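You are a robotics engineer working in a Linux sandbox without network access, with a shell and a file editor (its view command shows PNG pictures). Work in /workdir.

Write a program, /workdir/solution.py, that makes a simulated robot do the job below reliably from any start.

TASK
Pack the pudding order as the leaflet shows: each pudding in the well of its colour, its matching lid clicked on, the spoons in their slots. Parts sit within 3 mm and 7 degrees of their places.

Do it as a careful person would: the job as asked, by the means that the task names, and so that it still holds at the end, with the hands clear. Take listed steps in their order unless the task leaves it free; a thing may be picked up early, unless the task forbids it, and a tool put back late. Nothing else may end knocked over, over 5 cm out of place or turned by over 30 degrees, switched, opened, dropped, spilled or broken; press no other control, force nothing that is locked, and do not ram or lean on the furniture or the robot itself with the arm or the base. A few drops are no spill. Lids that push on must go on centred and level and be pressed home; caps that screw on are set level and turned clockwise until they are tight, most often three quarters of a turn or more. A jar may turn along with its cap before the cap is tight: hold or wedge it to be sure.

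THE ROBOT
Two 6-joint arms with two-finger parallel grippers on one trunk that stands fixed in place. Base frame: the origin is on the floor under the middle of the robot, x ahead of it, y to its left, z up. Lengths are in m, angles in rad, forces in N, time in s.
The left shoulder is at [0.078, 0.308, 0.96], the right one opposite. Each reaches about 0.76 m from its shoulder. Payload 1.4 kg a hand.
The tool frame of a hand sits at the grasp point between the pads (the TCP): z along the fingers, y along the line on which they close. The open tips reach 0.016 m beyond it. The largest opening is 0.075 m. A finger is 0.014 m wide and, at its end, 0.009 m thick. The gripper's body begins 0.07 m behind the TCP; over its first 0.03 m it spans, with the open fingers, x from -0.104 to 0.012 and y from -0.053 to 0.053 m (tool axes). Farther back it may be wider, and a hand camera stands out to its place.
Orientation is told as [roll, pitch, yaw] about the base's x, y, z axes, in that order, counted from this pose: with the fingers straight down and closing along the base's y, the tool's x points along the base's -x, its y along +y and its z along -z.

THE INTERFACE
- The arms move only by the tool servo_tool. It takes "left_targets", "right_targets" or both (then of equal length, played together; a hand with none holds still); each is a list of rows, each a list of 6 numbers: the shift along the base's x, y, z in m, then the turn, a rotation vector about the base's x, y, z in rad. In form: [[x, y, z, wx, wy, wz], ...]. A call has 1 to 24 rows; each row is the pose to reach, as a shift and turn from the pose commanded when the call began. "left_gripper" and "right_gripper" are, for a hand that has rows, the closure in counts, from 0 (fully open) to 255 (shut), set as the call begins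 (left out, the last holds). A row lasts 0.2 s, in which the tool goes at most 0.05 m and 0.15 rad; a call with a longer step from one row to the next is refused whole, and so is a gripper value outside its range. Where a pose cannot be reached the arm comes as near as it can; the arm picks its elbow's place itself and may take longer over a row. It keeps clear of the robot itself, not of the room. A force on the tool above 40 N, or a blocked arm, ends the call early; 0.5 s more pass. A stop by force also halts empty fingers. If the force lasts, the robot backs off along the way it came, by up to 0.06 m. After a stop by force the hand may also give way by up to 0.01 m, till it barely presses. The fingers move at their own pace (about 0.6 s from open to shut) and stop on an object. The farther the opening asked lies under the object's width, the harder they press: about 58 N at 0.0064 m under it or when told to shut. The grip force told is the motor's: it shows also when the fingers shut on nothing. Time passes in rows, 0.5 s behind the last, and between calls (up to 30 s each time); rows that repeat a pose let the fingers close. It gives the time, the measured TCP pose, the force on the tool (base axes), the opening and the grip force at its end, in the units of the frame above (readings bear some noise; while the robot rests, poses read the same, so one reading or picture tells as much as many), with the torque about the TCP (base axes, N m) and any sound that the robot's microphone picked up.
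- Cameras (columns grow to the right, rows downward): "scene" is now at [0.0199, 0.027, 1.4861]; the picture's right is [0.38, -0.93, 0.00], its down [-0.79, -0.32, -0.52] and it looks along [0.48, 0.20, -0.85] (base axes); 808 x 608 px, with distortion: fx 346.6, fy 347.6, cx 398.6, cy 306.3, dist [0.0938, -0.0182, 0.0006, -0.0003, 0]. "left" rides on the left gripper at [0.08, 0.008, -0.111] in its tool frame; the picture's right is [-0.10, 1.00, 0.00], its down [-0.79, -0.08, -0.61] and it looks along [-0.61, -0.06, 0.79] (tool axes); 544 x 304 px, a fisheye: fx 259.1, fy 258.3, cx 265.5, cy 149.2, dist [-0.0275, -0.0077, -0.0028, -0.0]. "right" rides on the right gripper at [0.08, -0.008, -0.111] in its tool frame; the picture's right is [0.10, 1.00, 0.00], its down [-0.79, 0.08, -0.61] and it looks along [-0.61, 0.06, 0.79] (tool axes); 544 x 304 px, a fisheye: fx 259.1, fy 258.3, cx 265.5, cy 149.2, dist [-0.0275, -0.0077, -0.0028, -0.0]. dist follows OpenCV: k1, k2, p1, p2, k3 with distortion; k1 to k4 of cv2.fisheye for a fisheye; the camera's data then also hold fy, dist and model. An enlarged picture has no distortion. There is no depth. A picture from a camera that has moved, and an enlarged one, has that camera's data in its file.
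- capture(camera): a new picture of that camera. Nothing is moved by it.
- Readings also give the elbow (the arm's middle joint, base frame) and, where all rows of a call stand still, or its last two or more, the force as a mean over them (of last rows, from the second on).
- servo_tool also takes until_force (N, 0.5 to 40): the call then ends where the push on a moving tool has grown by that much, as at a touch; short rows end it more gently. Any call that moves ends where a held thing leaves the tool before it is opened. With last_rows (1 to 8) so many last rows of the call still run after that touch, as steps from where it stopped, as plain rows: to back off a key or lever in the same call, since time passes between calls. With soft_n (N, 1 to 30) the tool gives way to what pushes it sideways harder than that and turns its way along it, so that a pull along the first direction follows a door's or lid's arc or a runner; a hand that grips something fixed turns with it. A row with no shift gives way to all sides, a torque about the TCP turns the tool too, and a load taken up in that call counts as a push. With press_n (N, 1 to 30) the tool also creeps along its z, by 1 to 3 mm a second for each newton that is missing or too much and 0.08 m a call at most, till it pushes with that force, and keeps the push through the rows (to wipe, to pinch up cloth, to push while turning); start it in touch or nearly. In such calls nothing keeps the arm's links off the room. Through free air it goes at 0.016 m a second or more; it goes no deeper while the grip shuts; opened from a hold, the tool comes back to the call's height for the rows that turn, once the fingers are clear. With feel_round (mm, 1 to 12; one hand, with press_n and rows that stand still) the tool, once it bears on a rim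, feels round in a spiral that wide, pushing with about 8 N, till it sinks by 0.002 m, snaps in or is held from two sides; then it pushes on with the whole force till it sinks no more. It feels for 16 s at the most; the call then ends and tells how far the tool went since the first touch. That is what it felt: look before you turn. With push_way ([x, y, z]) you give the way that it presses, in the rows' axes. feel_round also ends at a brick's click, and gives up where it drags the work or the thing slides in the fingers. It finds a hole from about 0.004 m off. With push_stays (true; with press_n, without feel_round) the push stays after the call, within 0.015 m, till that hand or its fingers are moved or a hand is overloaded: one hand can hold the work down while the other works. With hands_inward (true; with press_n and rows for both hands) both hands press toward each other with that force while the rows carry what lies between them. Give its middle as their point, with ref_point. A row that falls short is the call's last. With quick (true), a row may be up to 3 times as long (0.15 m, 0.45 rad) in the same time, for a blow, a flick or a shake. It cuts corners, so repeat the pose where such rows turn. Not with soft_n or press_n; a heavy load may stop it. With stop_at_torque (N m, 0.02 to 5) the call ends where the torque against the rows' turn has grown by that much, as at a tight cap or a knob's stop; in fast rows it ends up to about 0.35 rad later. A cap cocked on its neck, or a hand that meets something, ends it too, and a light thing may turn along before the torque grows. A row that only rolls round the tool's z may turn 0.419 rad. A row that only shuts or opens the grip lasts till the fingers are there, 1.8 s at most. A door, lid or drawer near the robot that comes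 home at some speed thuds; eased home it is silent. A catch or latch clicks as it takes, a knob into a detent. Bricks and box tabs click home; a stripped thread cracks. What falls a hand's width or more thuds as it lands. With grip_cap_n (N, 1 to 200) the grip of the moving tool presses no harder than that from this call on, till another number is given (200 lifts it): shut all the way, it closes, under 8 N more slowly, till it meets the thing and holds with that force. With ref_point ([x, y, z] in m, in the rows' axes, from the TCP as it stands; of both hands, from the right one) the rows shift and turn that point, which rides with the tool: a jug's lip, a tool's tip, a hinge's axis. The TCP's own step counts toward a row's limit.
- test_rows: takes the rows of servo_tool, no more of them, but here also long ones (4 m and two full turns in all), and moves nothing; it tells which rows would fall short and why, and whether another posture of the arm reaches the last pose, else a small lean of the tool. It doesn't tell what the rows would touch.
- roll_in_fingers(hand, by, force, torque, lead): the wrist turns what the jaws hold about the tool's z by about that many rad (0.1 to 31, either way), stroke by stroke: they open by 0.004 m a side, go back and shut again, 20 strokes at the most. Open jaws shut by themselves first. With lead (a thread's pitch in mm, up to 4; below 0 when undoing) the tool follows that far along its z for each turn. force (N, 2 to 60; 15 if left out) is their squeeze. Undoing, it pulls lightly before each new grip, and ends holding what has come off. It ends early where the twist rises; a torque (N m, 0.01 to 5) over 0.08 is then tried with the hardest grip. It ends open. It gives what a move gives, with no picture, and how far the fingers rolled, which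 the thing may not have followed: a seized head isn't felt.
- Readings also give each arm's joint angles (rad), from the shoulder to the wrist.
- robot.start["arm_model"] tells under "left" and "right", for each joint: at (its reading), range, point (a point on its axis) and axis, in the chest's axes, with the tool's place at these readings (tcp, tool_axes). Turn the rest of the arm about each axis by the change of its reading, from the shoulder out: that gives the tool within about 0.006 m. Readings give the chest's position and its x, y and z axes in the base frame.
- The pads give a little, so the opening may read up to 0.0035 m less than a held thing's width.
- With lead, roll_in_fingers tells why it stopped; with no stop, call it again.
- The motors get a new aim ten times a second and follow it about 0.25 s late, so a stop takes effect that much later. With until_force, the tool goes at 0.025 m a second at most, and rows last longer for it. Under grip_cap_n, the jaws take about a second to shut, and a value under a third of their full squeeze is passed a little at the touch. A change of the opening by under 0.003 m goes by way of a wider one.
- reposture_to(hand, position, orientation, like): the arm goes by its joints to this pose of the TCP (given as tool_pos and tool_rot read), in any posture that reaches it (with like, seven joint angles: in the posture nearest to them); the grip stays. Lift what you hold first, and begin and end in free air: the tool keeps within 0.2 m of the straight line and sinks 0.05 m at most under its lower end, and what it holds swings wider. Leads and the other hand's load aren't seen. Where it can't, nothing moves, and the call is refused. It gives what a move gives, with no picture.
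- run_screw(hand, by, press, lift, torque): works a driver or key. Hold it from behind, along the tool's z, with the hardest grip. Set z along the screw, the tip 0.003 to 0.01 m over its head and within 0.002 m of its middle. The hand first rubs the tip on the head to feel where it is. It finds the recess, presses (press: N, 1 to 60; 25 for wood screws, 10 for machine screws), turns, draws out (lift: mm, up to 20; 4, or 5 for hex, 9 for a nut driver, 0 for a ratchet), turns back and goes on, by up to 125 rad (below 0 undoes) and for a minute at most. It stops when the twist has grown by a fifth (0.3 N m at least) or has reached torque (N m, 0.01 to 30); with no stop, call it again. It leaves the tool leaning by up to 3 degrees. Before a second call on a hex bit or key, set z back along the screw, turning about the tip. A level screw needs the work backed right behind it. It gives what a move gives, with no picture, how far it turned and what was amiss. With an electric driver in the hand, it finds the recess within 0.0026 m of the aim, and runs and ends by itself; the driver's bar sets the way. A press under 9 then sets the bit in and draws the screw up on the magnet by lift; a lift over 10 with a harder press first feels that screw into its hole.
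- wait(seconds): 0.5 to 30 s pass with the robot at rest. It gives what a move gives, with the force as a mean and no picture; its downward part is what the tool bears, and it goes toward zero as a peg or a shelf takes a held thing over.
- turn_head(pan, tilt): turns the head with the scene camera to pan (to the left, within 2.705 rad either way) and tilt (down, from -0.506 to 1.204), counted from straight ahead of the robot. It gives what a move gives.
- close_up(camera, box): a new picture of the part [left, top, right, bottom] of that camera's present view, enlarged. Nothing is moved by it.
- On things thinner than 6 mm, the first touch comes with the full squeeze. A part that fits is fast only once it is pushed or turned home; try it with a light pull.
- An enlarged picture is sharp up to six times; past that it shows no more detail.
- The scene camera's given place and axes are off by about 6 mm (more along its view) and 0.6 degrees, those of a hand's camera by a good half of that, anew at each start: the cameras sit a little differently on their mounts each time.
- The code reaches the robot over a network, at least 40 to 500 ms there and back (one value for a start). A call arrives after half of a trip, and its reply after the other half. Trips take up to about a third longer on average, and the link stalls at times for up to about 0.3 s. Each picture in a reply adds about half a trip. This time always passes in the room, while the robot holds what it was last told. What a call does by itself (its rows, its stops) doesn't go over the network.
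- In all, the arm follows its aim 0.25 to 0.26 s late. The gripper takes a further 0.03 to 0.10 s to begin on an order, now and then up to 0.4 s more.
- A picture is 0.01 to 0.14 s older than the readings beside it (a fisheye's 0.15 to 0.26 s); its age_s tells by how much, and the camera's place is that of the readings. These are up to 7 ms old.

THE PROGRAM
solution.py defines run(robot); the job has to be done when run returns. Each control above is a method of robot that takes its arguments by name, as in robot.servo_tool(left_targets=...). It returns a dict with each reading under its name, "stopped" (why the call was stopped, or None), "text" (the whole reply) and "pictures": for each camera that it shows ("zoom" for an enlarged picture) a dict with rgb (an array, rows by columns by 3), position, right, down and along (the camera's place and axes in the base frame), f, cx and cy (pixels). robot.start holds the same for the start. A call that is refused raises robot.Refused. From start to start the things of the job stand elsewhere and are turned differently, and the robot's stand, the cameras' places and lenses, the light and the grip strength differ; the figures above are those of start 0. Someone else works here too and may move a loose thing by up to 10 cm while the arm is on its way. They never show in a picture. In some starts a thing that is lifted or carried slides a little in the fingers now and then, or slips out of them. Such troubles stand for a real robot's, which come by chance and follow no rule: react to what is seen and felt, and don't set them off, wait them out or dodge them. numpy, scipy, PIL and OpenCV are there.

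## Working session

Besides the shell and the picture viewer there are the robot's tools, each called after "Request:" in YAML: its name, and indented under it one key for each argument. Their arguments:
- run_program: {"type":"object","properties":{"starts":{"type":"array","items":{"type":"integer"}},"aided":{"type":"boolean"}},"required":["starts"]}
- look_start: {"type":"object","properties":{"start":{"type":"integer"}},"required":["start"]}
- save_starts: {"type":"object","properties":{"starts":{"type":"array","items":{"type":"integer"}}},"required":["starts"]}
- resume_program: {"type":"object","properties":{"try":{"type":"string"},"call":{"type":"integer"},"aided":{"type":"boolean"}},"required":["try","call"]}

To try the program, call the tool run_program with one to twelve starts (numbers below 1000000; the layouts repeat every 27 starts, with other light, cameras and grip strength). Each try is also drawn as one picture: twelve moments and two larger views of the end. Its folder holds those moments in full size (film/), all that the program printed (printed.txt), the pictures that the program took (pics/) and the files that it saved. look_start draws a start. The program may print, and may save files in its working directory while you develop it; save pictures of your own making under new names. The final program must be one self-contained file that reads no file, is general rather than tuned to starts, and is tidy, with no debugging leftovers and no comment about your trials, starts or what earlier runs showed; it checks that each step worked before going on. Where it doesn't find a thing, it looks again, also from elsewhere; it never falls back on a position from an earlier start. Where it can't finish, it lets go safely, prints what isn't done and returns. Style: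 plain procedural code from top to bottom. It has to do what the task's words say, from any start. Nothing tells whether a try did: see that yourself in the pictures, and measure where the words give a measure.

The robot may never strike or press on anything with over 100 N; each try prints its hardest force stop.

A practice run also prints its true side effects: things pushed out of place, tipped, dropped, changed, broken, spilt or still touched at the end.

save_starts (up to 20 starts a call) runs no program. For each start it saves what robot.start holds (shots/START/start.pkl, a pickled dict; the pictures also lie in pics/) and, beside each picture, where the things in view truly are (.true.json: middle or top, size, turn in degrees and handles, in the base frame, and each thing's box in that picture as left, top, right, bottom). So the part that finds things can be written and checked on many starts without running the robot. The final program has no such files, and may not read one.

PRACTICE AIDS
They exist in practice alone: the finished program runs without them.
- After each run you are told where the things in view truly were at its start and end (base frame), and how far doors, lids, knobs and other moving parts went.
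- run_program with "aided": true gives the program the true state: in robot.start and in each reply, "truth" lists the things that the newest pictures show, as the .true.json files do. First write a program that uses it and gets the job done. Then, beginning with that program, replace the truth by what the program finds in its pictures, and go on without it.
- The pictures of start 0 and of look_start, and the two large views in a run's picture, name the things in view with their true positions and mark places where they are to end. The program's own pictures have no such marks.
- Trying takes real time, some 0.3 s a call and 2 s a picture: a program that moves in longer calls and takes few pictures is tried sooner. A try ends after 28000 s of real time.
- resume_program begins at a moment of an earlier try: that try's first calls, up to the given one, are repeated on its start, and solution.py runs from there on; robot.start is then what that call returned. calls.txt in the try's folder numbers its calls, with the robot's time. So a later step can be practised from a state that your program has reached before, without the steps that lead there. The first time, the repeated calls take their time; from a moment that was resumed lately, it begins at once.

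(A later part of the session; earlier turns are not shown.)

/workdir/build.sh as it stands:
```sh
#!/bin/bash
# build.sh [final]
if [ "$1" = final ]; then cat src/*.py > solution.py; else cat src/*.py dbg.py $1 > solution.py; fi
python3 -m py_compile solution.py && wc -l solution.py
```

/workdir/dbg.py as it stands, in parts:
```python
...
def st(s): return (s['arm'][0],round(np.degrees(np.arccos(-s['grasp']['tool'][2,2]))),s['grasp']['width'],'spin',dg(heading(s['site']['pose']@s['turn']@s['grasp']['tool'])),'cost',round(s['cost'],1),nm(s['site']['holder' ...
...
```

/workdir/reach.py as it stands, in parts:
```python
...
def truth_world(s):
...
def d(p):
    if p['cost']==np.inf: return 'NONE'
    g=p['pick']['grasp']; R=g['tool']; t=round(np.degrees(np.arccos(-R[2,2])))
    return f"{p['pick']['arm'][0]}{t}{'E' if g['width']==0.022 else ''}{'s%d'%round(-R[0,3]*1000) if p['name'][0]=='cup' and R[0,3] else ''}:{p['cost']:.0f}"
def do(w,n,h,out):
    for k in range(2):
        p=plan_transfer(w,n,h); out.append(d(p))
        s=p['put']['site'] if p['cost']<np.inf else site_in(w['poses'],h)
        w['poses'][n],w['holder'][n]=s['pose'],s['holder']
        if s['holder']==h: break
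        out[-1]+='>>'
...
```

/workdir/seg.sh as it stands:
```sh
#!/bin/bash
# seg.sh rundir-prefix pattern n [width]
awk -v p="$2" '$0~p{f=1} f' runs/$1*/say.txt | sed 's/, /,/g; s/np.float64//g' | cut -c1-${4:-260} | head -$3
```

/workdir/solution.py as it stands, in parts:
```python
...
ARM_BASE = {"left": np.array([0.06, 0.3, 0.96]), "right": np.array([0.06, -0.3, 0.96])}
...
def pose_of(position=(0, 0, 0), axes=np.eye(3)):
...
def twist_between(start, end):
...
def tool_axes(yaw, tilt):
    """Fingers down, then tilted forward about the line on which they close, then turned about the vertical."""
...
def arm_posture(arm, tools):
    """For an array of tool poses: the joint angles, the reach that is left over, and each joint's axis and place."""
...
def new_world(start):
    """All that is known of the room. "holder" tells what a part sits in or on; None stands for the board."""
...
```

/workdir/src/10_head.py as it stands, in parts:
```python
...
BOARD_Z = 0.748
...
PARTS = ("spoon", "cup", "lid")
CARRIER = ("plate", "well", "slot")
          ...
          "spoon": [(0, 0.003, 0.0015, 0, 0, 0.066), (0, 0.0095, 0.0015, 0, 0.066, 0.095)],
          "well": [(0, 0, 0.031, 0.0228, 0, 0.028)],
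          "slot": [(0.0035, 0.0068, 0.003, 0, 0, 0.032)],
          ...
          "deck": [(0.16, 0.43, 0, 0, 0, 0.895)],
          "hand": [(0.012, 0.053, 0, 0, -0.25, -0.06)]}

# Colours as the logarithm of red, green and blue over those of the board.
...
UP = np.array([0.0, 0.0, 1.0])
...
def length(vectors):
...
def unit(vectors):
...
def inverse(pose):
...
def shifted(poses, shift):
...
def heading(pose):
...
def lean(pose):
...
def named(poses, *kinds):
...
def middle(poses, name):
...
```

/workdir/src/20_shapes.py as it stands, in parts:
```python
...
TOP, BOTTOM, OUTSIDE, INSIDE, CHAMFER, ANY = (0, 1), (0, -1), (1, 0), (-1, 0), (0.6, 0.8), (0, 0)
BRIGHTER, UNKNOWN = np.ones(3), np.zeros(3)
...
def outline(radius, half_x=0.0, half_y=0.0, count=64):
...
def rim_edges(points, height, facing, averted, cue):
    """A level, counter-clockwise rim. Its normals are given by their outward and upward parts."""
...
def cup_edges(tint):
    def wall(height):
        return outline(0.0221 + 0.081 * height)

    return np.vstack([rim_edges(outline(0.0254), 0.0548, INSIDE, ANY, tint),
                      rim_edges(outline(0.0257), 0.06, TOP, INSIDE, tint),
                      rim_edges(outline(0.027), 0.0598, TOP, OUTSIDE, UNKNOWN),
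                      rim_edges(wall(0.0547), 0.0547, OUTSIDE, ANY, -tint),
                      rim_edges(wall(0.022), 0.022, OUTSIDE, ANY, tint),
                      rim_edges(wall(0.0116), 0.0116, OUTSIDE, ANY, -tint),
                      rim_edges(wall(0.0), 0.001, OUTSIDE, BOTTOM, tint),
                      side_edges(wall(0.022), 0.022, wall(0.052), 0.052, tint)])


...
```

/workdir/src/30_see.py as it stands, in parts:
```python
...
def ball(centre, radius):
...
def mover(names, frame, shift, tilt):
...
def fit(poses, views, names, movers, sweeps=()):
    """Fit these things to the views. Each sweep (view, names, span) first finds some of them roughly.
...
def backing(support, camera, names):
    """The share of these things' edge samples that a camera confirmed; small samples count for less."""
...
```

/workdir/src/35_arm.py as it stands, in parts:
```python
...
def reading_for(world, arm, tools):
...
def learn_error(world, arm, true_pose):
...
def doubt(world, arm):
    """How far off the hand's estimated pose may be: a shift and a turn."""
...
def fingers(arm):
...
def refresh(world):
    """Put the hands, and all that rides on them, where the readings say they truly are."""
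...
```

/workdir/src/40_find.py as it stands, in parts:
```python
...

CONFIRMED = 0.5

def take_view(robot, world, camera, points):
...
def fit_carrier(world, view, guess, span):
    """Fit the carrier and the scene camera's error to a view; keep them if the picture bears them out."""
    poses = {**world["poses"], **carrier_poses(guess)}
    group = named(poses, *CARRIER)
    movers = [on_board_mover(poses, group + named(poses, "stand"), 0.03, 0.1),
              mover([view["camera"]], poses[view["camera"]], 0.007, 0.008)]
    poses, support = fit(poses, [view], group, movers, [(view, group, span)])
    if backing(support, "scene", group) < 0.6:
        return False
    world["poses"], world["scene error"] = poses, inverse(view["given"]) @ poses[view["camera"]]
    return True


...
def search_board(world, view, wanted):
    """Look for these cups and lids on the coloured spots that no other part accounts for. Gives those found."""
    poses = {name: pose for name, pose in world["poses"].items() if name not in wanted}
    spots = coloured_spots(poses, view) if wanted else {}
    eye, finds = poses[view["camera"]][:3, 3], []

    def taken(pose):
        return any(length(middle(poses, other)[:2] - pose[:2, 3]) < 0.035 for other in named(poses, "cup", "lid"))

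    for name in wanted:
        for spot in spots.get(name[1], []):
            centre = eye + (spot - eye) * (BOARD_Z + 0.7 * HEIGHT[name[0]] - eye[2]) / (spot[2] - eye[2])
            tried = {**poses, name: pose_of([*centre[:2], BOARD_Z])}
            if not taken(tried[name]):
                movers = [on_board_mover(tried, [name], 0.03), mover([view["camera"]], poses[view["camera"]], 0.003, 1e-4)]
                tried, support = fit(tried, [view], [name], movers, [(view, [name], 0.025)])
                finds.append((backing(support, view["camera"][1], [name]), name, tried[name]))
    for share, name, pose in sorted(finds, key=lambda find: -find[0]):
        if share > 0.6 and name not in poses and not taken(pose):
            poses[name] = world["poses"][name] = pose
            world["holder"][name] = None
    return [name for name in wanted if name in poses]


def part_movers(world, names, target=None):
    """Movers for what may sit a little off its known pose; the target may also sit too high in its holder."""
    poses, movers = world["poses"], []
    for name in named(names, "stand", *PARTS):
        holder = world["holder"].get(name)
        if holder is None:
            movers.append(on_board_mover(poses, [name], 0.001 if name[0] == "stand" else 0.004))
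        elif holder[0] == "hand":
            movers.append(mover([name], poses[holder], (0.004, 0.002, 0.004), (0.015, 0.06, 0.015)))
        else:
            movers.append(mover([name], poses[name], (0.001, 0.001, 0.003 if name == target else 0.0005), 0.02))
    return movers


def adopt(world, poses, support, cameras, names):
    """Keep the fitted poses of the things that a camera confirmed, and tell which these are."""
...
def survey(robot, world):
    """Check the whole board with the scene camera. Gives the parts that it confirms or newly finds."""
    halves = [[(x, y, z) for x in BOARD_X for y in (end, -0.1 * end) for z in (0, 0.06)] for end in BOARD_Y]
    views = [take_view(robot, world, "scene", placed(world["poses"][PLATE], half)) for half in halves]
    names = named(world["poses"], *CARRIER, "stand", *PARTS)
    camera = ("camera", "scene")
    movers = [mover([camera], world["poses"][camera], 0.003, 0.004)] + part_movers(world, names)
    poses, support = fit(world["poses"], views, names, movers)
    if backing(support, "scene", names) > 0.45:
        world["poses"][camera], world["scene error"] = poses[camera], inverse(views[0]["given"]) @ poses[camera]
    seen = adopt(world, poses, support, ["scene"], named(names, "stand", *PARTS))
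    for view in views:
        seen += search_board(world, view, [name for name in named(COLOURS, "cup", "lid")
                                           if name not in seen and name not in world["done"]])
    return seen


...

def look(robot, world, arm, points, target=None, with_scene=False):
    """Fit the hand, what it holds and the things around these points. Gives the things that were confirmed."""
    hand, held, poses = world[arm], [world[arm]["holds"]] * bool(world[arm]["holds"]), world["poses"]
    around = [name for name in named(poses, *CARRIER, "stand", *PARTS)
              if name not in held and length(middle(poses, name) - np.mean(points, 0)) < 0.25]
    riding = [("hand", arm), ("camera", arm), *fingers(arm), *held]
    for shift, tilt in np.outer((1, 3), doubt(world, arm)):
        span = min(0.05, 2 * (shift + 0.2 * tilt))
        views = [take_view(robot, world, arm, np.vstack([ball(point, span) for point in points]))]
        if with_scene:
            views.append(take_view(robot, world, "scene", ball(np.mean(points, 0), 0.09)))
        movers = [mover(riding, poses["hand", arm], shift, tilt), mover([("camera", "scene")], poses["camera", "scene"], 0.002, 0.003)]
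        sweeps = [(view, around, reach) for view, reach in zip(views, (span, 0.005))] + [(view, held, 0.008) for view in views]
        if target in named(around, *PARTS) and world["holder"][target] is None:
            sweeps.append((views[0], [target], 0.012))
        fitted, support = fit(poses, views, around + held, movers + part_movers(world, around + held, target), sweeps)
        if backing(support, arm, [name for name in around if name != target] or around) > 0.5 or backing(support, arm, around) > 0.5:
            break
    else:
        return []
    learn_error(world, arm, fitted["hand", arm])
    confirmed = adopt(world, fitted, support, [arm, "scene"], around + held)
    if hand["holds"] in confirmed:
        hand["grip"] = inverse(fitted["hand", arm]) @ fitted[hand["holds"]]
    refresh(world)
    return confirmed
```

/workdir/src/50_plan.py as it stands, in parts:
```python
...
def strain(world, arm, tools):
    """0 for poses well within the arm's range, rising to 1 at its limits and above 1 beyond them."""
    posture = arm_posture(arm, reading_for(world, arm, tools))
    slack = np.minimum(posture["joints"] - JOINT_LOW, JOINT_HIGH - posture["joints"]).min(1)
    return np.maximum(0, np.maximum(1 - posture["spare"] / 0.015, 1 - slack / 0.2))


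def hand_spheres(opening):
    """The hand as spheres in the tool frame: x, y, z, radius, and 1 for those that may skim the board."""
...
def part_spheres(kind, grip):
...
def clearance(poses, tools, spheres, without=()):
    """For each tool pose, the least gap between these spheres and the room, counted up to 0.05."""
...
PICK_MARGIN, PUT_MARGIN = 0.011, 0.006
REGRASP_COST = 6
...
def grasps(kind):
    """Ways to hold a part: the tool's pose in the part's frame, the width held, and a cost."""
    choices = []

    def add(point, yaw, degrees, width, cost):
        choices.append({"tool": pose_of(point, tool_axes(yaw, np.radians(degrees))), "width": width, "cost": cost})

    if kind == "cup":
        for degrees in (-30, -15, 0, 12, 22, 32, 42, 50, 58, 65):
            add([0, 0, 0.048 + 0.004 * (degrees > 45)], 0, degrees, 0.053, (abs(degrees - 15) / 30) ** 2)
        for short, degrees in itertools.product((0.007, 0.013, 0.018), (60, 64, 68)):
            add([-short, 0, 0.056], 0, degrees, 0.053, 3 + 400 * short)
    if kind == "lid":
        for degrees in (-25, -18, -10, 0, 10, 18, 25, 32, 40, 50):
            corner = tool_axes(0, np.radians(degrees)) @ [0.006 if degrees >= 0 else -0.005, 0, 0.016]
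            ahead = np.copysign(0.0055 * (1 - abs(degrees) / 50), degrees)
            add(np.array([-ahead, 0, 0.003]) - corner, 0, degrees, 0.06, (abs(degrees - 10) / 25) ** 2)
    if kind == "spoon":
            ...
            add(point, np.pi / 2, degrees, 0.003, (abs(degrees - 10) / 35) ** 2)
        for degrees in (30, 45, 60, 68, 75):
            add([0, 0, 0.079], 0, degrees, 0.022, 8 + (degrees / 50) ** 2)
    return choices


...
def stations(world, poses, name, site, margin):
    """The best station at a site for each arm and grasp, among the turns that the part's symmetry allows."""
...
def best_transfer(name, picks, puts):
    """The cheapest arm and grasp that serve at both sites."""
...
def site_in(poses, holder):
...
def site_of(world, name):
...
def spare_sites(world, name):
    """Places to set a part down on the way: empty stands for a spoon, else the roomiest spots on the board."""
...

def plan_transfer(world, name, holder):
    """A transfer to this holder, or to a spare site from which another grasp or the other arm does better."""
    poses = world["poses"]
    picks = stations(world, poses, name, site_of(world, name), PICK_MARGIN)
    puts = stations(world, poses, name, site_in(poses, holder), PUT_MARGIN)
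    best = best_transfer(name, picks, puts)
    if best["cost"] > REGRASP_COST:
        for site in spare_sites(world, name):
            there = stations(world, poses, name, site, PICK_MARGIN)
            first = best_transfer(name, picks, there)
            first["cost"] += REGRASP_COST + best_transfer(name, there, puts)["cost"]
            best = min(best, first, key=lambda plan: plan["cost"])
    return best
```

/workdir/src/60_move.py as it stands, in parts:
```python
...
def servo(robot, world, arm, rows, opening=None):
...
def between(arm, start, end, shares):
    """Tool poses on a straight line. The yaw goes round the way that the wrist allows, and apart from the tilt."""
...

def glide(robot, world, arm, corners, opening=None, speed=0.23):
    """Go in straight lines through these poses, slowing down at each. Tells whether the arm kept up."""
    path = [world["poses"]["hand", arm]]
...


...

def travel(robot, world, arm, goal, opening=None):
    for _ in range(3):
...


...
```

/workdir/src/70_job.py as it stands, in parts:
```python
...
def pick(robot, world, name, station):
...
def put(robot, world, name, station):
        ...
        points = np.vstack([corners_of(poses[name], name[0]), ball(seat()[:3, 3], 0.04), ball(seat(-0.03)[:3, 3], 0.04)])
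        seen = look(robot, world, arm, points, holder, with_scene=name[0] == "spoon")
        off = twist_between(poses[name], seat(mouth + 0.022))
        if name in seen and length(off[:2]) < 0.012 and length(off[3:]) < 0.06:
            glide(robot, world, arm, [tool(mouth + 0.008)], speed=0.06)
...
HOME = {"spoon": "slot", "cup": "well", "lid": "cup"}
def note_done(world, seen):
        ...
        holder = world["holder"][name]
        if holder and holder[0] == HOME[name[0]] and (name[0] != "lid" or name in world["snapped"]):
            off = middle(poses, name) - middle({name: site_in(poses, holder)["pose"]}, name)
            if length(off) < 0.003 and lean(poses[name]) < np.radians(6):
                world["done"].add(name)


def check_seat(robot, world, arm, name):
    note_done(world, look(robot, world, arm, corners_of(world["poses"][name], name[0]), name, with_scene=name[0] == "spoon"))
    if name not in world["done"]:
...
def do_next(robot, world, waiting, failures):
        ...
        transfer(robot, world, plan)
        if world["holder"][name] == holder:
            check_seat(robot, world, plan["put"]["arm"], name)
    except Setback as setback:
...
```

View /workdir/tmp/a.png

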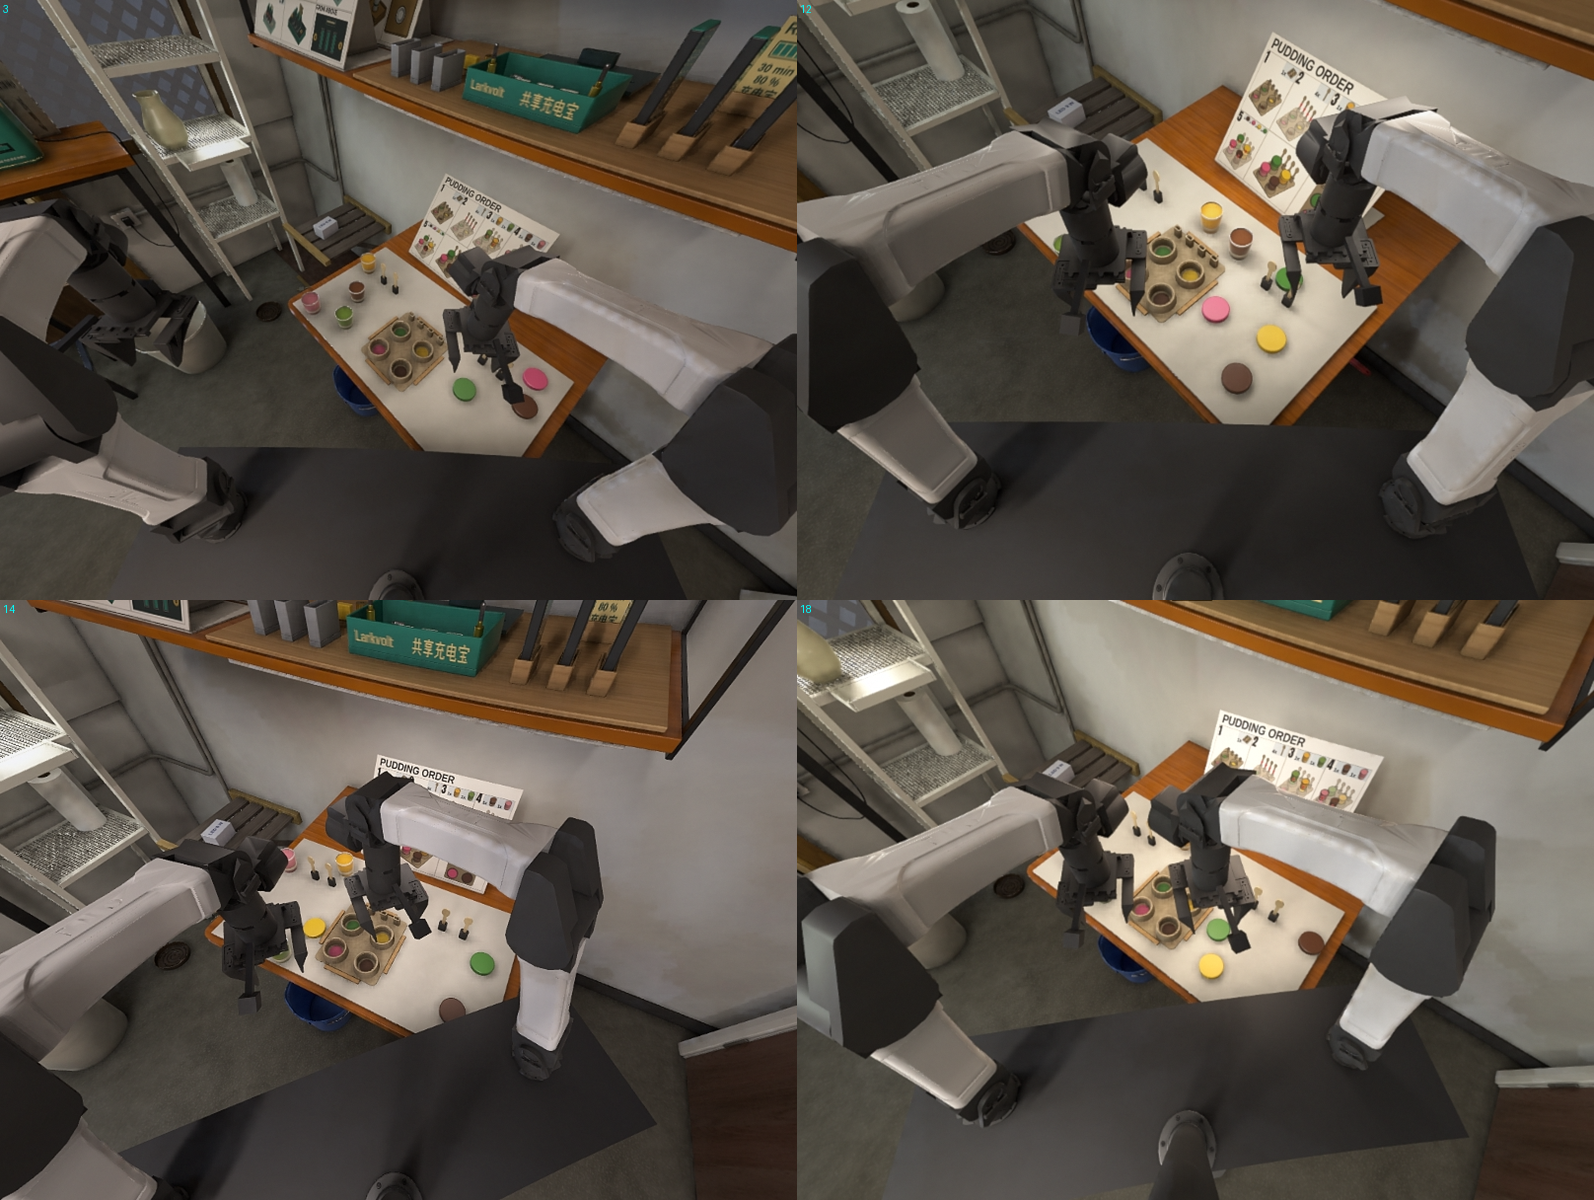

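```bash
cd /workdir && cat > exp.py <<'E'

def run(robot):
    world=new_world(robot.start); arm='left'; T0=world[arm]['reading']
    for tilt,z,az,yaw in ((60,.807,-18,-18),(72,.807,-18,-18),(80,.832,-13,-30),(42,.9,10,10)):
        rs=np.arange(0.6,0.8,0.002); T=np.array([pose_of([*(ARM_BASE[arm][:2]+r*np.array([np.cos(np.radians(az)),np.sin(np.radians(az))])),z],tool_axes(np.radians(yaw),np.radians(tilt))) for r in rs])
        sp=arm_posture(arm,T)['spare']; k=np.flatnonzero((sp<0.03)&(sp>-0.016))[:24]
        rep=robot.test_rows(left_targets=[twist_between(T0,t).tolist() for t in T[k]])
        print(tilt,np.round(sp[k]*1000).astype(int).tolist()); print(rep['text'][:900])
E
cat src/*.py exp.py > solution.py; ./seg.sh 011_start36 "PUT cup:cocoa" 6 700
```

```text
[159 294] PUT cup:cocoa r 42 0.053 spin 42.6 cost 0.0 well:cocoa
[160 296]   servo r 21 cmd [-359.8,14.6,44.8] [1.2,-1.5,22.6] miss [360.3,-14.6,38.5] [-0.9,0.8,-22.6] F [-1.2,-1.1,-0.5] w 52.1 56.0   {'right hand out of reach,approached as far as the arm can': 'row 4 (row 4: the arm is stretched; short by 0.022 m and 0.0 rad)'}
[161 297]   servo r 19 cmd [-360.2,14.7,-38.5] [0.8,-0.9,22.6] miss [359.4,-15.6,40.0] [-0.8,1.1,-22.6] F [-3.5,-1.3,-0.9] w 52.1 55.9   {'right hand out of reach,approached as far as the arm can': 'row 1 (row 1: the arm is stretched; short by 0.008 m and 0.0 rad)'}
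[162 298]   servo r 18 cmd [-359.4,15.6,-40.0] [0.9,-1.0,22.6] miss [358.6,-16.0,53.9] [-0.6,0.4,-22.7] F [-2.3,-1.2,-0.5] w 52.1 56.0   {'right hand out of reach,approached as far as the arm can': 'row 1 (row 1: the arm is stretched; short by 0.01 m and 0.0 rad)'}
[162 298] RAISE the right arm does not get there
[163 300]   wait 64.7 52.1 None
```

Request:
run_program:
  starts: [14]

```text
start 14: the program ran to its end; ended at 1 s after 4 calls; force stops 0; side effects: none; picture: runs/012_start14/film.png
truly, at the start (base frame, m): matcha pudding middle [0.478, 0.123, 0.778], turned -78.0 degrees; mango pudding middle [0.71, -0.103, 0.778], turned -108.0 degrees; berry pudding middle [0.783, 0.062, 0.778], turned -107.0 degrees; cocoa pudding middle [0.617, 0.205, 0.778], turned 133.0 degrees; birch spoon middle [0.714, -0.007, 0.795], turned -135.0 degrees; birch spoon middle [0.672, -0.049, 0.795], turned -135.0 degrees; birch spoon middle [0.417, -0.304, 0.795], turned -135.0 degrees; birch spoon middle [0.375, -0.346, 0.795], turned -135.0 degrees; green pudding lid middle [0.286, -0.355, 0.755], turned 176.0 degrees; yellow pudding lid middle [0.53, 0.031, 0.755], turned -127.0 degrees; pink pudding lid middle [0.543, -0.278, 0.755], turned -39.0 degrees; brown pudding lid middle [0.202, -0.23, 0.755], turned -135.0 degrees; pulp carrier middle [0.453, -0.085, 0.764], turned -135.0 degrees; pudding board middle [0.491, -0.124, 0.758], turned -135.0 degrees
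truly, at the end (base frame, m): matcha pudding middle [0.478, 0.123, 0.778], turned -78.0 degrees; mango pudding middle [0.71, -0.103, 0.778], turned -108.0 degrees; berry pudding middle [0.783, 0.062, 0.778], turned -107.0 degrees; cocoa pudding middle [0.617, 0.205, 0.778], turned 133.0 degrees; birch spoon middle [0.714, -0.007, 0.795], turned -135.0 degrees; birch spoon middle [0.672, -0.049, 0.795], turned -135.0 degrees; birch spoon middle [0.417, -0.304, 0.795], turned -135.0 degrees; birch spoon middle [0.375, -0.346, 0.795], turned -135.0 degrees; green pudding lid middle [0.286, -0.355, 0.755], turned 176.0 degrees; yellow pudding lid middle [0.53, 0.031, 0.755], turned -127.0 degrees; pink pudding lid middle [0.543, -0.278, 0.755], turned -39.0 degrees; brown pudding lid middle [0.202, -0.23, 0.755], turned -135.0 degrees; pulp carrier middle [0.453, -0.085, 0.764], turned -135.0 degrees; pudding board middle [0.491, -0.124, 0.758], turned -135.0 degrees
60 [28, 26, 24, 22, 20, 18, 16, 14, 12, 10, 8, 6, 4, 2, 0, -2, -4, -6, -8, -10, -12, -14, -16]
left hand would fall short: row 17, 18, 19, 20, 21, 22, 23 (row 17: the arm is stretched; short by 0.004 m and 0.0 rad; no clear posture reaches the last pose from here; it does with the tool turned by [-0.157, -0.506, 0.0] rad about the base axes)
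72 [29, 27, 25, 23, 21, 19, 17, 15, 13, 11, 10, 8, 6, 4, 2, 0, -2, -4, -6, -8, -10, -12, -14]
left hand would fall short: row 18, 19, 20, 21, 22, 23 (row 18: the arm is stretched; short by 0.004 m and 0.0 rad; no clear posture reaches the last pose from here)
80 [28, 26, 24, 22, 20, 18, 16, 14, 12, 10, 8, 6, 4, 2, 1, -1, -3, -5, -7, -9, -11, -13, -15]
left hand would fall short: row 18, 19, 20, 21, 22, 23 (row 18: the arm is stretched; short by 0.005 m and 0.0 rad; no clear posture reaches the last pose from here)
42 [29, 27, 25, 23, 21, 20, 18, 16, 14, 12, 10, 8, 6, 4, 2, 0, -1, -3, -5, -7, -9, -11, -13, -15]
left hand would fall short: row 18, 19, 20, 21, 22, 23, 24 (row 18: the arm is stretched; short by 0.004 m and 0.0 rad; no clear posture reaches the last pose from here; it does with the tool turned by [0.052, -0.262, 0.0] rad about the base axes)
```

```bash
cd /workdir && python3 - <<'E'
s=open('src/20_shapes.py').read()
s=s.replace('''                      rim_edges(outline(0.027), 0.0598, TOP, OUTSIDE, UNKNOWN),
''','''                      rim_edges(outline(0.027), 0.0598, TOP, OUTSIDE, UNKNOWN),
                      rim_edges(outline(0.027), 0.0598, OUTSIDE, TOP, UNKNOWN),
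''')
open('src/20_shapes.py','w').write(s)

s=open('src/10_head.py').read()
s=s.replace(''',
          "hand": [(0.012, 0.053, 0, 0, -0.25, -0.06)]}''','}')
s=s.replace('''"well": [(0, 0, 0.031, 0.0228, 0, 0.028)]''','''"well": [(0, 0, 0.033, 0.0228, 0, 0.015), (0, 0, 0.031, 0.0228, 0.015, 0.028)]''')
open('src/10_head.py','w').write(s)

s=open('src/50_plan.py').read()
s=s.replace('1 - posture["spare"] / 0.015','1 - (posture["spare"] + 0.002) / 0.03')
s=s.replace('''        for short, degrees in itertools.product((0.007, 0.013, 0.018), (60, 64, 68)):
            add([-short, 0, 0.056], 0, degrees, 0.053, 3 + 400 * short)
''','''        for short, degrees in itertools.product((0.007, 0.013, 0.018, 0.023), (60, 65, 69, 72)):
            add([-short, 0, 0.054 + 0.016 * np.cos(np.radians(degrees))], 0, degrees, 0.053, 2 + 0.012 * (1000 * short) ** 2)
''')
s=s.replace('''        for degrees in (30, 45, 60, 68, 75):
            add([0, 0, 0.079], 0, degrees, 0.022, 8 + (degrees / 50) ** 2)
''','''        for degrees, skew in itertools.product((45, 60, 70, 78), (0, -0.2, 0.2, -0.4, 0.4)):
            add([0, 0, 0.08] - tool_axes(skew, np.radians(degrees)) @ UP * 0.009, skew, degrees, 0.022, 7 + 20 * skew ** 2)
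''')
a=s.index('def plan_transfer(')
s=s[:a]+'''def plan_transfer(world, name, holder):
    """The next transfer that brings a part to this holder. It may only take the part to a spare site from which
    another grasp or the other arm does better, or take a loose part out of the way."""
    poses = world["poses"]

    def picks(part, scene):
        return stations(world, scene, part, site_of(world, part), PICK_MARGIN)

    def picking_cost(scene):
        return min(pick["cost"] + grasp["cost"] for pick, grasp in zip(picks(name, scene), grasps(name[0]) * 2))

    own, puts = picks(name, poses), stations(world, poses, name, site_in(poses, holder), PUT_MARGIN)
    best = best_transfer(name, own, puts)
    for site in spare_sites(world, name) if best["cost"] > REGRASP_COST else ():
        there = stations(world, poses, name, site, PICK_MARGIN)
        first = best_transfer(name, own, there)
        first["cost"] += REGRASP_COST + best_transfer(name, there, puts)["cost"]
        best = min(best, first, key=lambda plan: plan["cost"])
    for other in named(poses, "cup", "lid") if best["cost"] > REGRASP_COST else ():
        if other == name or world["holder"][other] or length(middle(poses, other) - middle(poses, name)) > 0.25:
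            continue
        bar = picking_cost(poses) - REGRASP_COST
        if picking_cost({key: pose for key, pose in poses.items() if key != other}) < bar:
            aside, options = picks(other, poses), []
            for site in spare_sites(world, other):
                first = best_transfer(other, aside, stations(world, poses, other, site, PICK_MARGIN))
                options.append({**first, "cost": first["cost"] + picking_cost({**poses, other: site["pose"]})})
            return min((plan for plan in options if plan["cost"] < bar), key=lambda plan: plan["cost"], default=best)
    return best
'''
open('src/50_plan.py','w').write(s)

s=open('src/60_move.py').read()
a=s.index('def glide('); b=s.index('def travel(')
s=s[:a]+'''def path_through(world, arm, corners, speed):
    """Poses, a row apart, on straight lines through these corners. The path slows down at each corner and
    bends toward the shoulder where the arm would be stretched."""
    path = [world["poses"]["hand", arm]]
    for corner in corners:
        dense = between(arm, path[-1], corner, np.linspace(0, 1, 9))
        steps = np.array([twist_between(*pair) for pair in zip(dense, dense[1:])])
        count = int(np.ceil(max(length(steps[:, :3]).sum() / (0.2 * speed), length(steps[:, 3:]).sum() / 0.14) * 1.25))
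        ramp = np.minimum(np.arange(1, count + 2), np.arange(count + 1, 0, -1)).clip(max=max(1, count / 5))
        path += [path[-1]] * (len(path) > 1) + list(between(arm, path[-1], corner, np.cumsum(ramp) / ramp.sum()))
    path = np.array(path)
    spare = arm_posture(arm, reading_for(world, arm, path))["spare"]
    from_ends = np.maximum(0, length(path[:, None, :3, 3] - path[[0, -1], :3, 3]) - 0.03)
    missing = (np.maximum(spare[[0, -1]], -0.001) + 0.3 * from_ends).min(1).clip(max=0.015) - spare
    path[1:] = shifted(path, 1.1 * np.maximum(0, missing)[:, None] * unit((ARM_BASE[arm] - path[:, :3, 3]) * (1, 1, 0)))[1:]
    return path


def glide(robot, world, arm, corners, opening=None, speed=0.22):
    """Go through these poses. Tells whether the arm kept up."""
    readings = reading_for(world, arm, path_through(world, arm, corners, speed))
    for first in range(0, len(readings) - 1, 21):
        rows = [twist_between(readings[first], row) for row in readings[first + 1:first + 22]]
        servo(robot, world, arm, rows, None if first else opening)
        behind = twist_between(world[arm]["reading"], readings[first + len(rows)])
        if length(behind[:3]) > 0.03 or length(behind[3:]) > 0.15:
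            return False
    return True


def route(world, arm, goal, opening):
    """Corners of a way to a pose: up, across as low as is safe, and down."""
    poses, hand = world["poses"], world[arm]
    start, spheres = poses["hand", arm], hand_spheres(opening)
    if hand["holds"]:
        spheres = np.vstack([spheres, part_spheres(hand["holds"][0], hand["grip"])])
    best = (np.inf, [goal])
    for level in np.arange(min(start[2, 3], goal[2, 3]), BOARD_Z + 0.28, 0.012):
        if level < best[0]:
            corners = [shifted(end, UP * (level - end[2, 3])) for end in (start, goal) if level > end[2, 3] + 0.005] + [goal]
            path = path_through(world, arm, corners, 0.07)
            gaps = clearance(poses, path, spheres, [hand["holds"]])
            aside = length(path[:, None, :2, 3] - path[[0, -1], :2, 3])
            wanted = np.where(path[:, 2, 3] > level - 0.006, 0.024, (gaps[[0, -1]] + 0.3 * aside).min(1).clip(max=0.024))
            cost = level + 20 * max(0, (wanted - gaps).max()) + 0.2 * max(0, strain(world, arm, path).max() - 0.9)
            best = min(best, (cost, corners), key=lambda option: option[0])
    return best[1]


'''+s[b:]
open('src/60_move.py','w').write(s)

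s=open('src/40_find.py').read()
s=s.replace("CONFIRMED = 0.5","CONFIRMED, CLEAR = 0.6, 0.8")
a=s.index('def look(')
s=s[:a]+'''def look(robot, world, arm, points, target=None, with_scene=False):
    """Fit the hand, what it holds and the things around these points. Gives the things that were confirmed."""
    hand, held, poses = world[arm], [world[arm]["holds"]] * bool(world[arm]["holds"]), world["poses"]
    around = [name for name in named(poses, *CARRIER, "stand", *PARTS)
              if name not in held and length(middle(poses, name) - np.mean(points, 0)) < 0.25]
    others = [name for name in around if name != target]
    riding = [("hand", arm), ("camera", arm), *fingers(arm), *held]
    best = (-np.inf,)
    for shift, tilt in np.outer((1, 3), doubt(world, arm)):
        span = min(0.05, 2 * (shift + 0.2 * tilt))
        views = [take_view(robot, world, arm, np.vstack([ball(point, span) for point in points]))]
        if with_scene:
            views.append(take_view(robot, world, "scene", ball(np.mean(points, 0), 0.09)))
        sweeps = [(view, around, reach) for view, reach in zip(views, (span, 0.005))] + [(view, held, 0.012) for view in views]
        if target in named(around, *PARTS) and world["holder"][target] is None:
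            sweeps.append((views[0], [target], 0.012))
        for count in sorted({0, len(views), len(sweeps)}, reverse=True):
            movers = [mover(riding, poses["hand", arm], shift, tilt), mover([("camera", "scene")], poses["camera", "scene"], 0.002, 0.003)]
            fitted, support = fit(poses, views, around + held, movers + part_movers(world, around + held, target), sweeps[:count])
            best = max(best, (sum(found - 0.5 * sought for sought, found in support.values()), fitted, support), key=lambda one: one[0])
            if min(backing(support, arm, group) for group in (around, held or around, [target] if target else around)) > CLEAR:
                break
        _, fitted, support = best
        if max(backing(support, arm, others), backing(support, arm, around)) > CONFIRMED:
            learn_error(world, arm, fitted["hand", arm])
            confirmed = adopt(world, fitted, support, [arm, "scene"], around + held)
            if hand["holds"] in confirmed:
                hand["grip"] = inverse(fitted["hand", arm]) @ fitted[hand["holds"]]
            refresh(world)
            return confirmed
    return []
'''
s=s.replace('if backing(support, "scene", group) < 0.6:','if backing(support, "scene", group) < 0.7:').replace("if share > 0.6 and","if share > 0.7 and").replace('names) > 0.45:','names) > CONFIRMED:')
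open('src/40_find.py','w').write(s)

s=open('src/70_job.py').read()
s=s.replace('''        if name in seen and length(off[:2]) < 0.012''','''        if name in seen and (not holder or holder in seen) and length(off[:2]) < 0.012''')
s=s.replace('''        if holder and holder[0] == HOME[name[0]] and (name[0] != "lid" or name in world["snapped"]):
            off = middle(poses, name) - middle({name: site_in(poses, holder)["pose"]}, name)
            if length(off) < 0.003 and lean(poses[name]) < np.radians(6):
                world["done"].add(name)
''','''        if holder and holder[0] == HOME[name[0]]:
            off = middle(poses, name) - middle({name: site_in(poses, holder)["pose"]}, name)
            if name in world["snapped"] if name[0] == "lid" else length(off) < 0.003 and lean(poses[name]) < np.radians(6):
                world["done"].add(name)
''')
s=s.replace('''        if world["holder"][name] == holder:
            check_seat''','''        if plan["put"]["site"]["holder"] == holder:
            check_seat''')
open('src/70_job.py','w').write(s)
s=open('reach.py').read()
s=s.replace('''    for k in range(2):
        p=plan_transfer(w,n,h); out.append(d(p))
        s=p['put']['site'] if p['cost']<np.inf else site_in(w['poses'],h)
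        w['poses'][n],w['holder'][n]=s['pose'],s['holder']
''','''    for k in range(4):
        p=plan_transfer(w,n,h); m=p['name']; out.append(('' if m==n else f'[{m[0]}{m[1]}]')+d(p))
        s=p['put']['site'] if p['cost']<np.inf else site_in(w['poses'],h)
        w['poses'][m],w['holder'][m]=s['pose'],s['holder']
''').replace("""{'E' if g['width']==0.022 else ''}""","""{'E%d'%round(np.degrees(heading(R))) if g['width']==0.022 else ''}""")
open('reach.py','w').write(s)
E
export OMP_NUM_THREADS=1 OPENBLAS_NUM_THREADS=1; (python3 reach.py "range(0,14)" > tmp/r1.txt & python3 reach.py "range(14,27)" > tmp/r2.txt; wait); cat tmp/r1.txt tmp/r2.txt
```

```text
0 1>0 l0:1 0>1 l10:1 2>2 l10:0 3>3 l20:1 | l15:2 l22:0 l12:0 l0:0 | l10:0 r25:0 l10:0 l10:0 24 29
1 1>2 r50:1 0>3 r65:3 3>1 r10:0 2>0 r20:0 | l22:0 l32:1 r42:1 l12:0 | r10:0 l18:0 r10:0 r10:0 30 38
2 1>1 l40:2 0>0 l10:2 2>2 r40:2 3>3 r30:2 | l32:0 l22:0 l12:0 l12:0 | r18:0 r10:0 r10:0 l32:1 44 51
3 1>0 r58:2 0>1 r72:7 3>3 r10:0 2>2 r20:0 | l22:0 [cupcocoa]l32:5>> l69s7:5 l12:0 l22:0 | l25:0 r10:0 r10:0 r18:0 28 46
4 0>0 l10:1 1>1 l10:0 2>2 r30:1 3>3 r20:1 | l22:0 l22:0 l22:0 l12:0 | l10:0 r18:1 r10:0 r25:0 30 37
5 1>1 l40:2 0>0 l10:2 2>2 r40:2 3>3 r30:2 | l22:0 l32:0 l12:0 l12:0 | r18:0 r25:1 r10:0 r10:0 30 36
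6 1>0 r50:2 0>1 r72:3 3>3 r10:0 2>2 r20:1 | l32:0 l32:0 l12:0 l50:2 | r18:0 r10:0 r25:5 r10:0 35 43
7 1>2 r40:1 0>3 r58:2 2>1 r10:0 3>0 r10:0 | r60s7:3 l50:2 l12:0 l22:0 | r18:0 r0:0 r10:0 r25:1 27 33
8 0>1 l10:0 2>2 l0:1 1>0 l10:0 3>3 l10:0 | l22:0 l22:0 l22:0 l12:0 | l10:0 l10:0 l10:0 l18:0 22 27
9 0>2 r50:1 1>3 r40:1 2>1 r10:0 3>0 r10:0 | l22:0 l32:0 r42:1 l12:0 | r10:0 r10:0 r18:0 r10:0 25 32
10 1>2 l10:0 2>3 l0:1 3>1 l10:0 0>0 l20:1 | l22:0 l22:0 l12:0 l12:0 | l0:1 l10:0 l18:0 l10:0 23 28
11 0>0 l10:1 1>1 l10:0 2>2 r30:1 3>3 r20:1 | l22:0 l22:0 l32:0 l12:0 | r25:0 r25:0 l18:0 r25:0 32 38
12 1>0 l70E0:10 0>3 l70E23:12 2>1 r40:1 3>2 r30:1 | l32:0 r65s7:3 r22:0 l65s7:3 | r40:2 l25:0 l10:0 l10:0 25 31
13 0>0 l10:1 1>1 l10:0 2>2 r30:1 3>3 r20:1 | l22:0 l22:0 l12:0 l12:0 | r25:0 r18:0 r10:0 r25:0 34 41
14 1>0 r50:2 0>1 r72:3 3>3 r10:0 2>2 r20:1 | l32:0 r58:2 l32:0 l69s18:11 | r18:0 r25:3 r25:5 r10:0 22 31
15 0>0 l10:1 1>1 l0:1 2>2 l10:0 3>3 l10:0 | l22:0 l22:0 l22:0 l0:0 | l25:0 l10:0 l18:0 l10:0 27 33
16 1>2 l10:0 0>3 l20:1 3>1 r10:0 2>0 r20:1 | l22:0 l22:0 l12:0 l15:2 | r10:0 r10:0 r10:0 r10:0 45 54
17 0>0 l10:1 1>1 l0:1 2>2 l10:0 3>3 l10:0 | l22:0 l22:0 l12:0 l0:0 | l10:0 l10:0 l10:0 l10:0 27 34
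18 0>0 l60E11:8 1>1 r58:2 3>3 r10:0 2>2 r20:0 | l22:0 r42:1 l65s7:3 | r25:1 l18:0 r18:0 24 30
19 1>0 r58:2 0>1 r72:7 3>3 r10:0 2>2 r20:0 | l32:0 r58:2 r12:0 l22:0 | l18:0 r10:0 r10:0 r18:0 28 35
20 1>2 r50:1 0>3 r65:3 3>1 r10:0 2>0 r20:0 | l22:0 l69s13:9 l12:0 r42:1 | r10:0 r10:0 r18:0 r0:1 27 43
21 0>0 l10:1 1>1 l0:1 2>2 l10:0 3>3 l10:0 | l22:0 l22:0 l22:0 l0:0 | l10:0 l10:0 l10:0 l18:0 34 40
22 0>1 l10:0 1>2 l0:1 2>0 l10:0 3>3 l10:0 | l22:0 l22:0 l32:1 l12:0 | l10:0 l10:0 l10:0 l10:0 24 30
23 0>0 l20:1 2>3 r10:0 3>2 r10:1 1>1 l20:1 | l22:0 l32:0 l12:0 l12:0 | r18:0 r10:0 r10:0 r18:0 30 37
24 0>0 l20:1 2>3 r10:0 3>2 r10:1 1>1 l20:1 | l22:0 l32:0 l12:0 l12:0 | r10:0 r25:0 r10:0 r18:0 29 36
25 1>1 l40:2 0>0 l10:2 2>2 r40:2 3>3 r30:2 | l22:0 l22:0 l50:1 l12:0 | r18:0 l18:0 r10:0 r32:1 28 34
26 0>0 l20:1 2>3 r10:0 3>2 r10:1 1>1 l20:1 | l22:0 l22:0 l22:0 l12:0 | r25:0 r10:0 r10:0 r18:0 31 39
```

```bash
cd /workdir && python3 - <<'E'
s=open('src/70_job.py').read()
s=s.replace('''seen = look(robot, world, arm, points, holder, with_scene=name[0] == "spoon")''','''seen = look(robot, world, arm, points, holder)''')
s=s.replace('''name, with_scene=name[0] == "spoon"))''','''name))''')
open('src/70_job.py','w').write(s)
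s=open('src/40_find.py').read()
s=s.replace("target=None, with_scene=False):","target=None):")
s=s.replace('''    best = (-np.inf,)
    for shift, tilt in np.outer''','''    # The hand's camera sees a spoon edge on, and little of the board when the hand is nearly level.
    with_scene = named([target, *held] if target else held, "spoon") or poses["hand", arm][2, 2] > -0.65
    best = (-np.inf,)
    for shift, tilt in np.outer''')
open('src/40_find.py','w').write(s)
E
export OMP_NUM_THREADS=1 OPENBLAS_NUM_THREADS=1; cat > tmp/t5.py <<'E'
import sys; sys.path.insert(0,'.')
from reach import *
w=truth_world(14); P=w['poses']
p=plan_transfer(w,('cup','berry'),('well','berry')); print(d(p))
p=plan_transfer(w,('cup','mango'),('well','mango')); st=p['pick']; a=st['arm']
g=shifted(P['cup','mango']@st['turn']@st['grasp']['tool'],st['way']*0.045)
t=time.time(); c=route(w,a,g,0.075); print(time.time()-t,[np.round(x[:3,3],3) for x in c])
pa=path_through(w,a,c,0.22); print(np.round(pa[:,:3,3],3), np.round(arm_posture(a,pa)['spare'],3), np.round(length(np.diff(pa[:,:3,3],axis=0)),3).max())
E
python3 tmp/t5.py; ./build.sh
```

```text
l69s18:11
0.035241127014160156 [array([ 0.705, -0.108,  0.878]), array([ 0.705, -0.108,  0.854])]
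[[ 0.312 -0.121  1.001]
 [ 0.324 -0.121  0.997]
 [ 0.349 -0.12   0.99 ]
 [ 0.381 -0.119  0.98 ]
 [ 0.413 -0.118  0.969]
 [ 0.445 -0.117  0.959]
 [ 0.476 -0.116  0.949]
 [ 0.508 -0.115  0.939]
 [ 0.54  -0.114  0.929]
 [ 0.572 -0.112  0.919]
 [ 0.604 -0.111  0.909]
 [ 0.636 -0.11   0.899]
 [ 0.668 -0.109  0.889]
 [ 0.693 -0.109  0.882]
 [ 0.705 -0.108  0.878]
 [ 0.705 -0.108  0.878]
 [ 0.705 -0.108  0.866]
 [ 0.705 -0.108  0.854]] [0.086 0.085 0.083 0.083 0.084 0.086 0.089 0.09  0.09  0.087 0.081 0.07
 0.055 0.041 0.032 0.032 0.034 0.035] 0.034
1474 solution.py
```

Request:
run_program:
  starts: [41,39]

```text
start 41: the program ran to its end; ended at 561 s after 241 calls; force stops 0; side effects: none; picture: runs/013_start41/film.png
truly, at the start (base frame, m): matcha pudding middle [0.478, 0.123, 0.778], turned -78.0 degrees; mango pudding middle [0.71, -0.103, 0.778], turned -108.0 degrees; berry pudding middle [0.783, 0.062, 0.778], turned -107.0 degrees; cocoa pudding middle [0.617, 0.204, 0.778], turned 133.0 degrees; birch spoon middle [0.714, -0.007, 0.795], turned -135.0 degrees; birch spoon middle [0.672, -0.049, 0.795], turned -135.0 degrees; birch spoon middle [0.417, -0.304, 0.795], turned -135.0 degrees; birch spoon middle [0.375, -0.346, 0.795], turned -135.0 degrees; green pudding lid middle [0.286, -0.355, 0.755], turned 176.0 degrees; yellow pudding lid middle [0.53, 0.03, 0.755], turned -127.0 degrees; pink pudding lid middle [0.543, -0.279, 0.755], turned -39.0 degrees; brown pudding lid middle [0.202, -0.23, 0.755], turned -135.0 degrees; pulp carrier middle [0.453, -0.085, 0.764], turned -135.0 degrees; pudding board middle [0.491, -0.124, 0.758], turned -135.0 degrees
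truly, at the end (base frame, m): matcha pudding middle [0.505, -0.069, 0.782], turned -95.0 degrees; mango pudding middle [0.44, -0.134, 0.782], turned -116.0 degrees; berry pudding middle [0.783, 0.062, 0.778], turned -107.0 degrees; cocoa pudding middle [0.378, -0.074, 0.782], turned 93.0 degrees; birch spoon middle [0.474, -0.188, 0.799], turned -135.0 degrees; birch spoon middle [0.558, -0.104, 0.799], turned -135.0 degrees; birch spoon middle [0.53, -0.131, 0.799], turned -135.0 degrees; birch spoon middle [0.502, -0.16, 0.799], turned -134.0 degrees; green pudding lid middle [0.505, -0.069, 0.812], turned 174.0 degrees; yellow pudding lid middle [0.44, -0.134, 0.812], turned -168.0 degrees; pink pudding lid middle [0.543, -0.279, 0.755], turned -39.0 degrees; brown pudding lid middle [0.202, -0.23, 0.755], turned -135.0 degrees
cup berry the fingers do not get to it
cup berry it is out of reach
cup berry it is out of reach
lid cocoa it is not where it was seen
lid cocoa it is not where it was seen
lid cocoa it is not where it was seen
not done: [('cup', 'berry'), ('lid', 'cocoa'), ('lid', 'berry')]

start 39: the program ran to its end; ended at 270 s after 102 calls; force stops 0; side effects: pudding spoon is still touched; picture: runs/013_start39/film.png
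truly, at the start (base frame, m): matcha pudding middle [0.553, 0.28, 0.778], turned 136.0 degrees; mango pudding middle [0.658, -0.041, 0.778], turned 36.0 degrees; berry pudding middle [0.764, 0.29, 0.778], turned -155.0 degrees; cocoa pudding middle [0.581, -0.107, 0.778], turned -2.0 degrees; birch spoon middle [0.785, 0.135, 0.795], turned -135.0 degrees; birch spoon middle [0.742, 0.092, 0.795], turned -135.0 degrees; birch spoon middle [0.488, -0.162, 0.795], turned -135.0 degrees; birch spoon middle [0.446, -0.205, 0.795], turned -135.0 degrees; green pudding lid middle [0.504, -0.215, 0.755], turned -44.0 degrees; yellow pudding lid middle [0.357, -0.163, 0.755], turned -40.0 degrees; pink pudding lid middle [0.424, -0.05, 0.755], turned -31.0 degrees; brown pudding lid middle [0.272, -0.088, 0.755], turned -135.0 degrees; pulp carrier middle [0.523, 0.057, 0.764], turned -135.0 degrees; pudding board middle [0.562, 0.018, 0.758], turned -135.0 degrees
truly, at the end (base frame, m): matcha pudding middle [0.552, 0.281, 0.778], turned 136.0 degrees; mango pudding middle [0.657, -0.04, 0.778], turned 36.0 degrees; berry pudding middle [0.762, 0.291, 0.778], turned -155.0 degrees; cocoa pudding middle [0.58, -0.106, 0.778], turned -1.0 degrees; birch spoon middle [0.786, 0.136, 0.796], turned -135.0 degrees; birch spoon middle [0.629, 0.039, 0.799], turned -132.0 degrees; birch spoon middle [0.571, -0.016, 0.799], turned -135.0 degrees; birch spoon middle [0.443, -0.2, 0.837], turned -134.0 degrees; green pudding lid middle [0.504, -0.215, 0.755], turned -44.0 degrees; yellow pudding lid middle [0.357, -0.163, 0.755], turned -40.0 degrees; pink pudding lid middle [0.423, -0.049, 0.755], turned -30.0 degrees; brown pudding lid middle [0.272, -0.088, 0.755], turned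 -135.0 degrees; pudding board middle [0.562, 0.019, 0.758], turned -135.0 degrees; pulp carrier middle [0.523, 0.058, 0.764], turned -135.0 degrees; pudding order leaflet middle [0.802, -0.263, 0.873], turned -140.0 degrees
spoon 0 the left arm was stopped: stopped in row 1 (left hand): the held thing left the tool; the commanded pose is now the measured one
spoon 0 it is not where it was seen
spoon 0 it is not where it was seen
spoon 3 it has slipped out of the fingers
"the {arm} arm was stopped: {reply['stopped']}")
<run_path>.Setback: the right arm was stopped: stopped in row 1 (right hand): the held thing left the tool; the commanded pose is now the measured one
```

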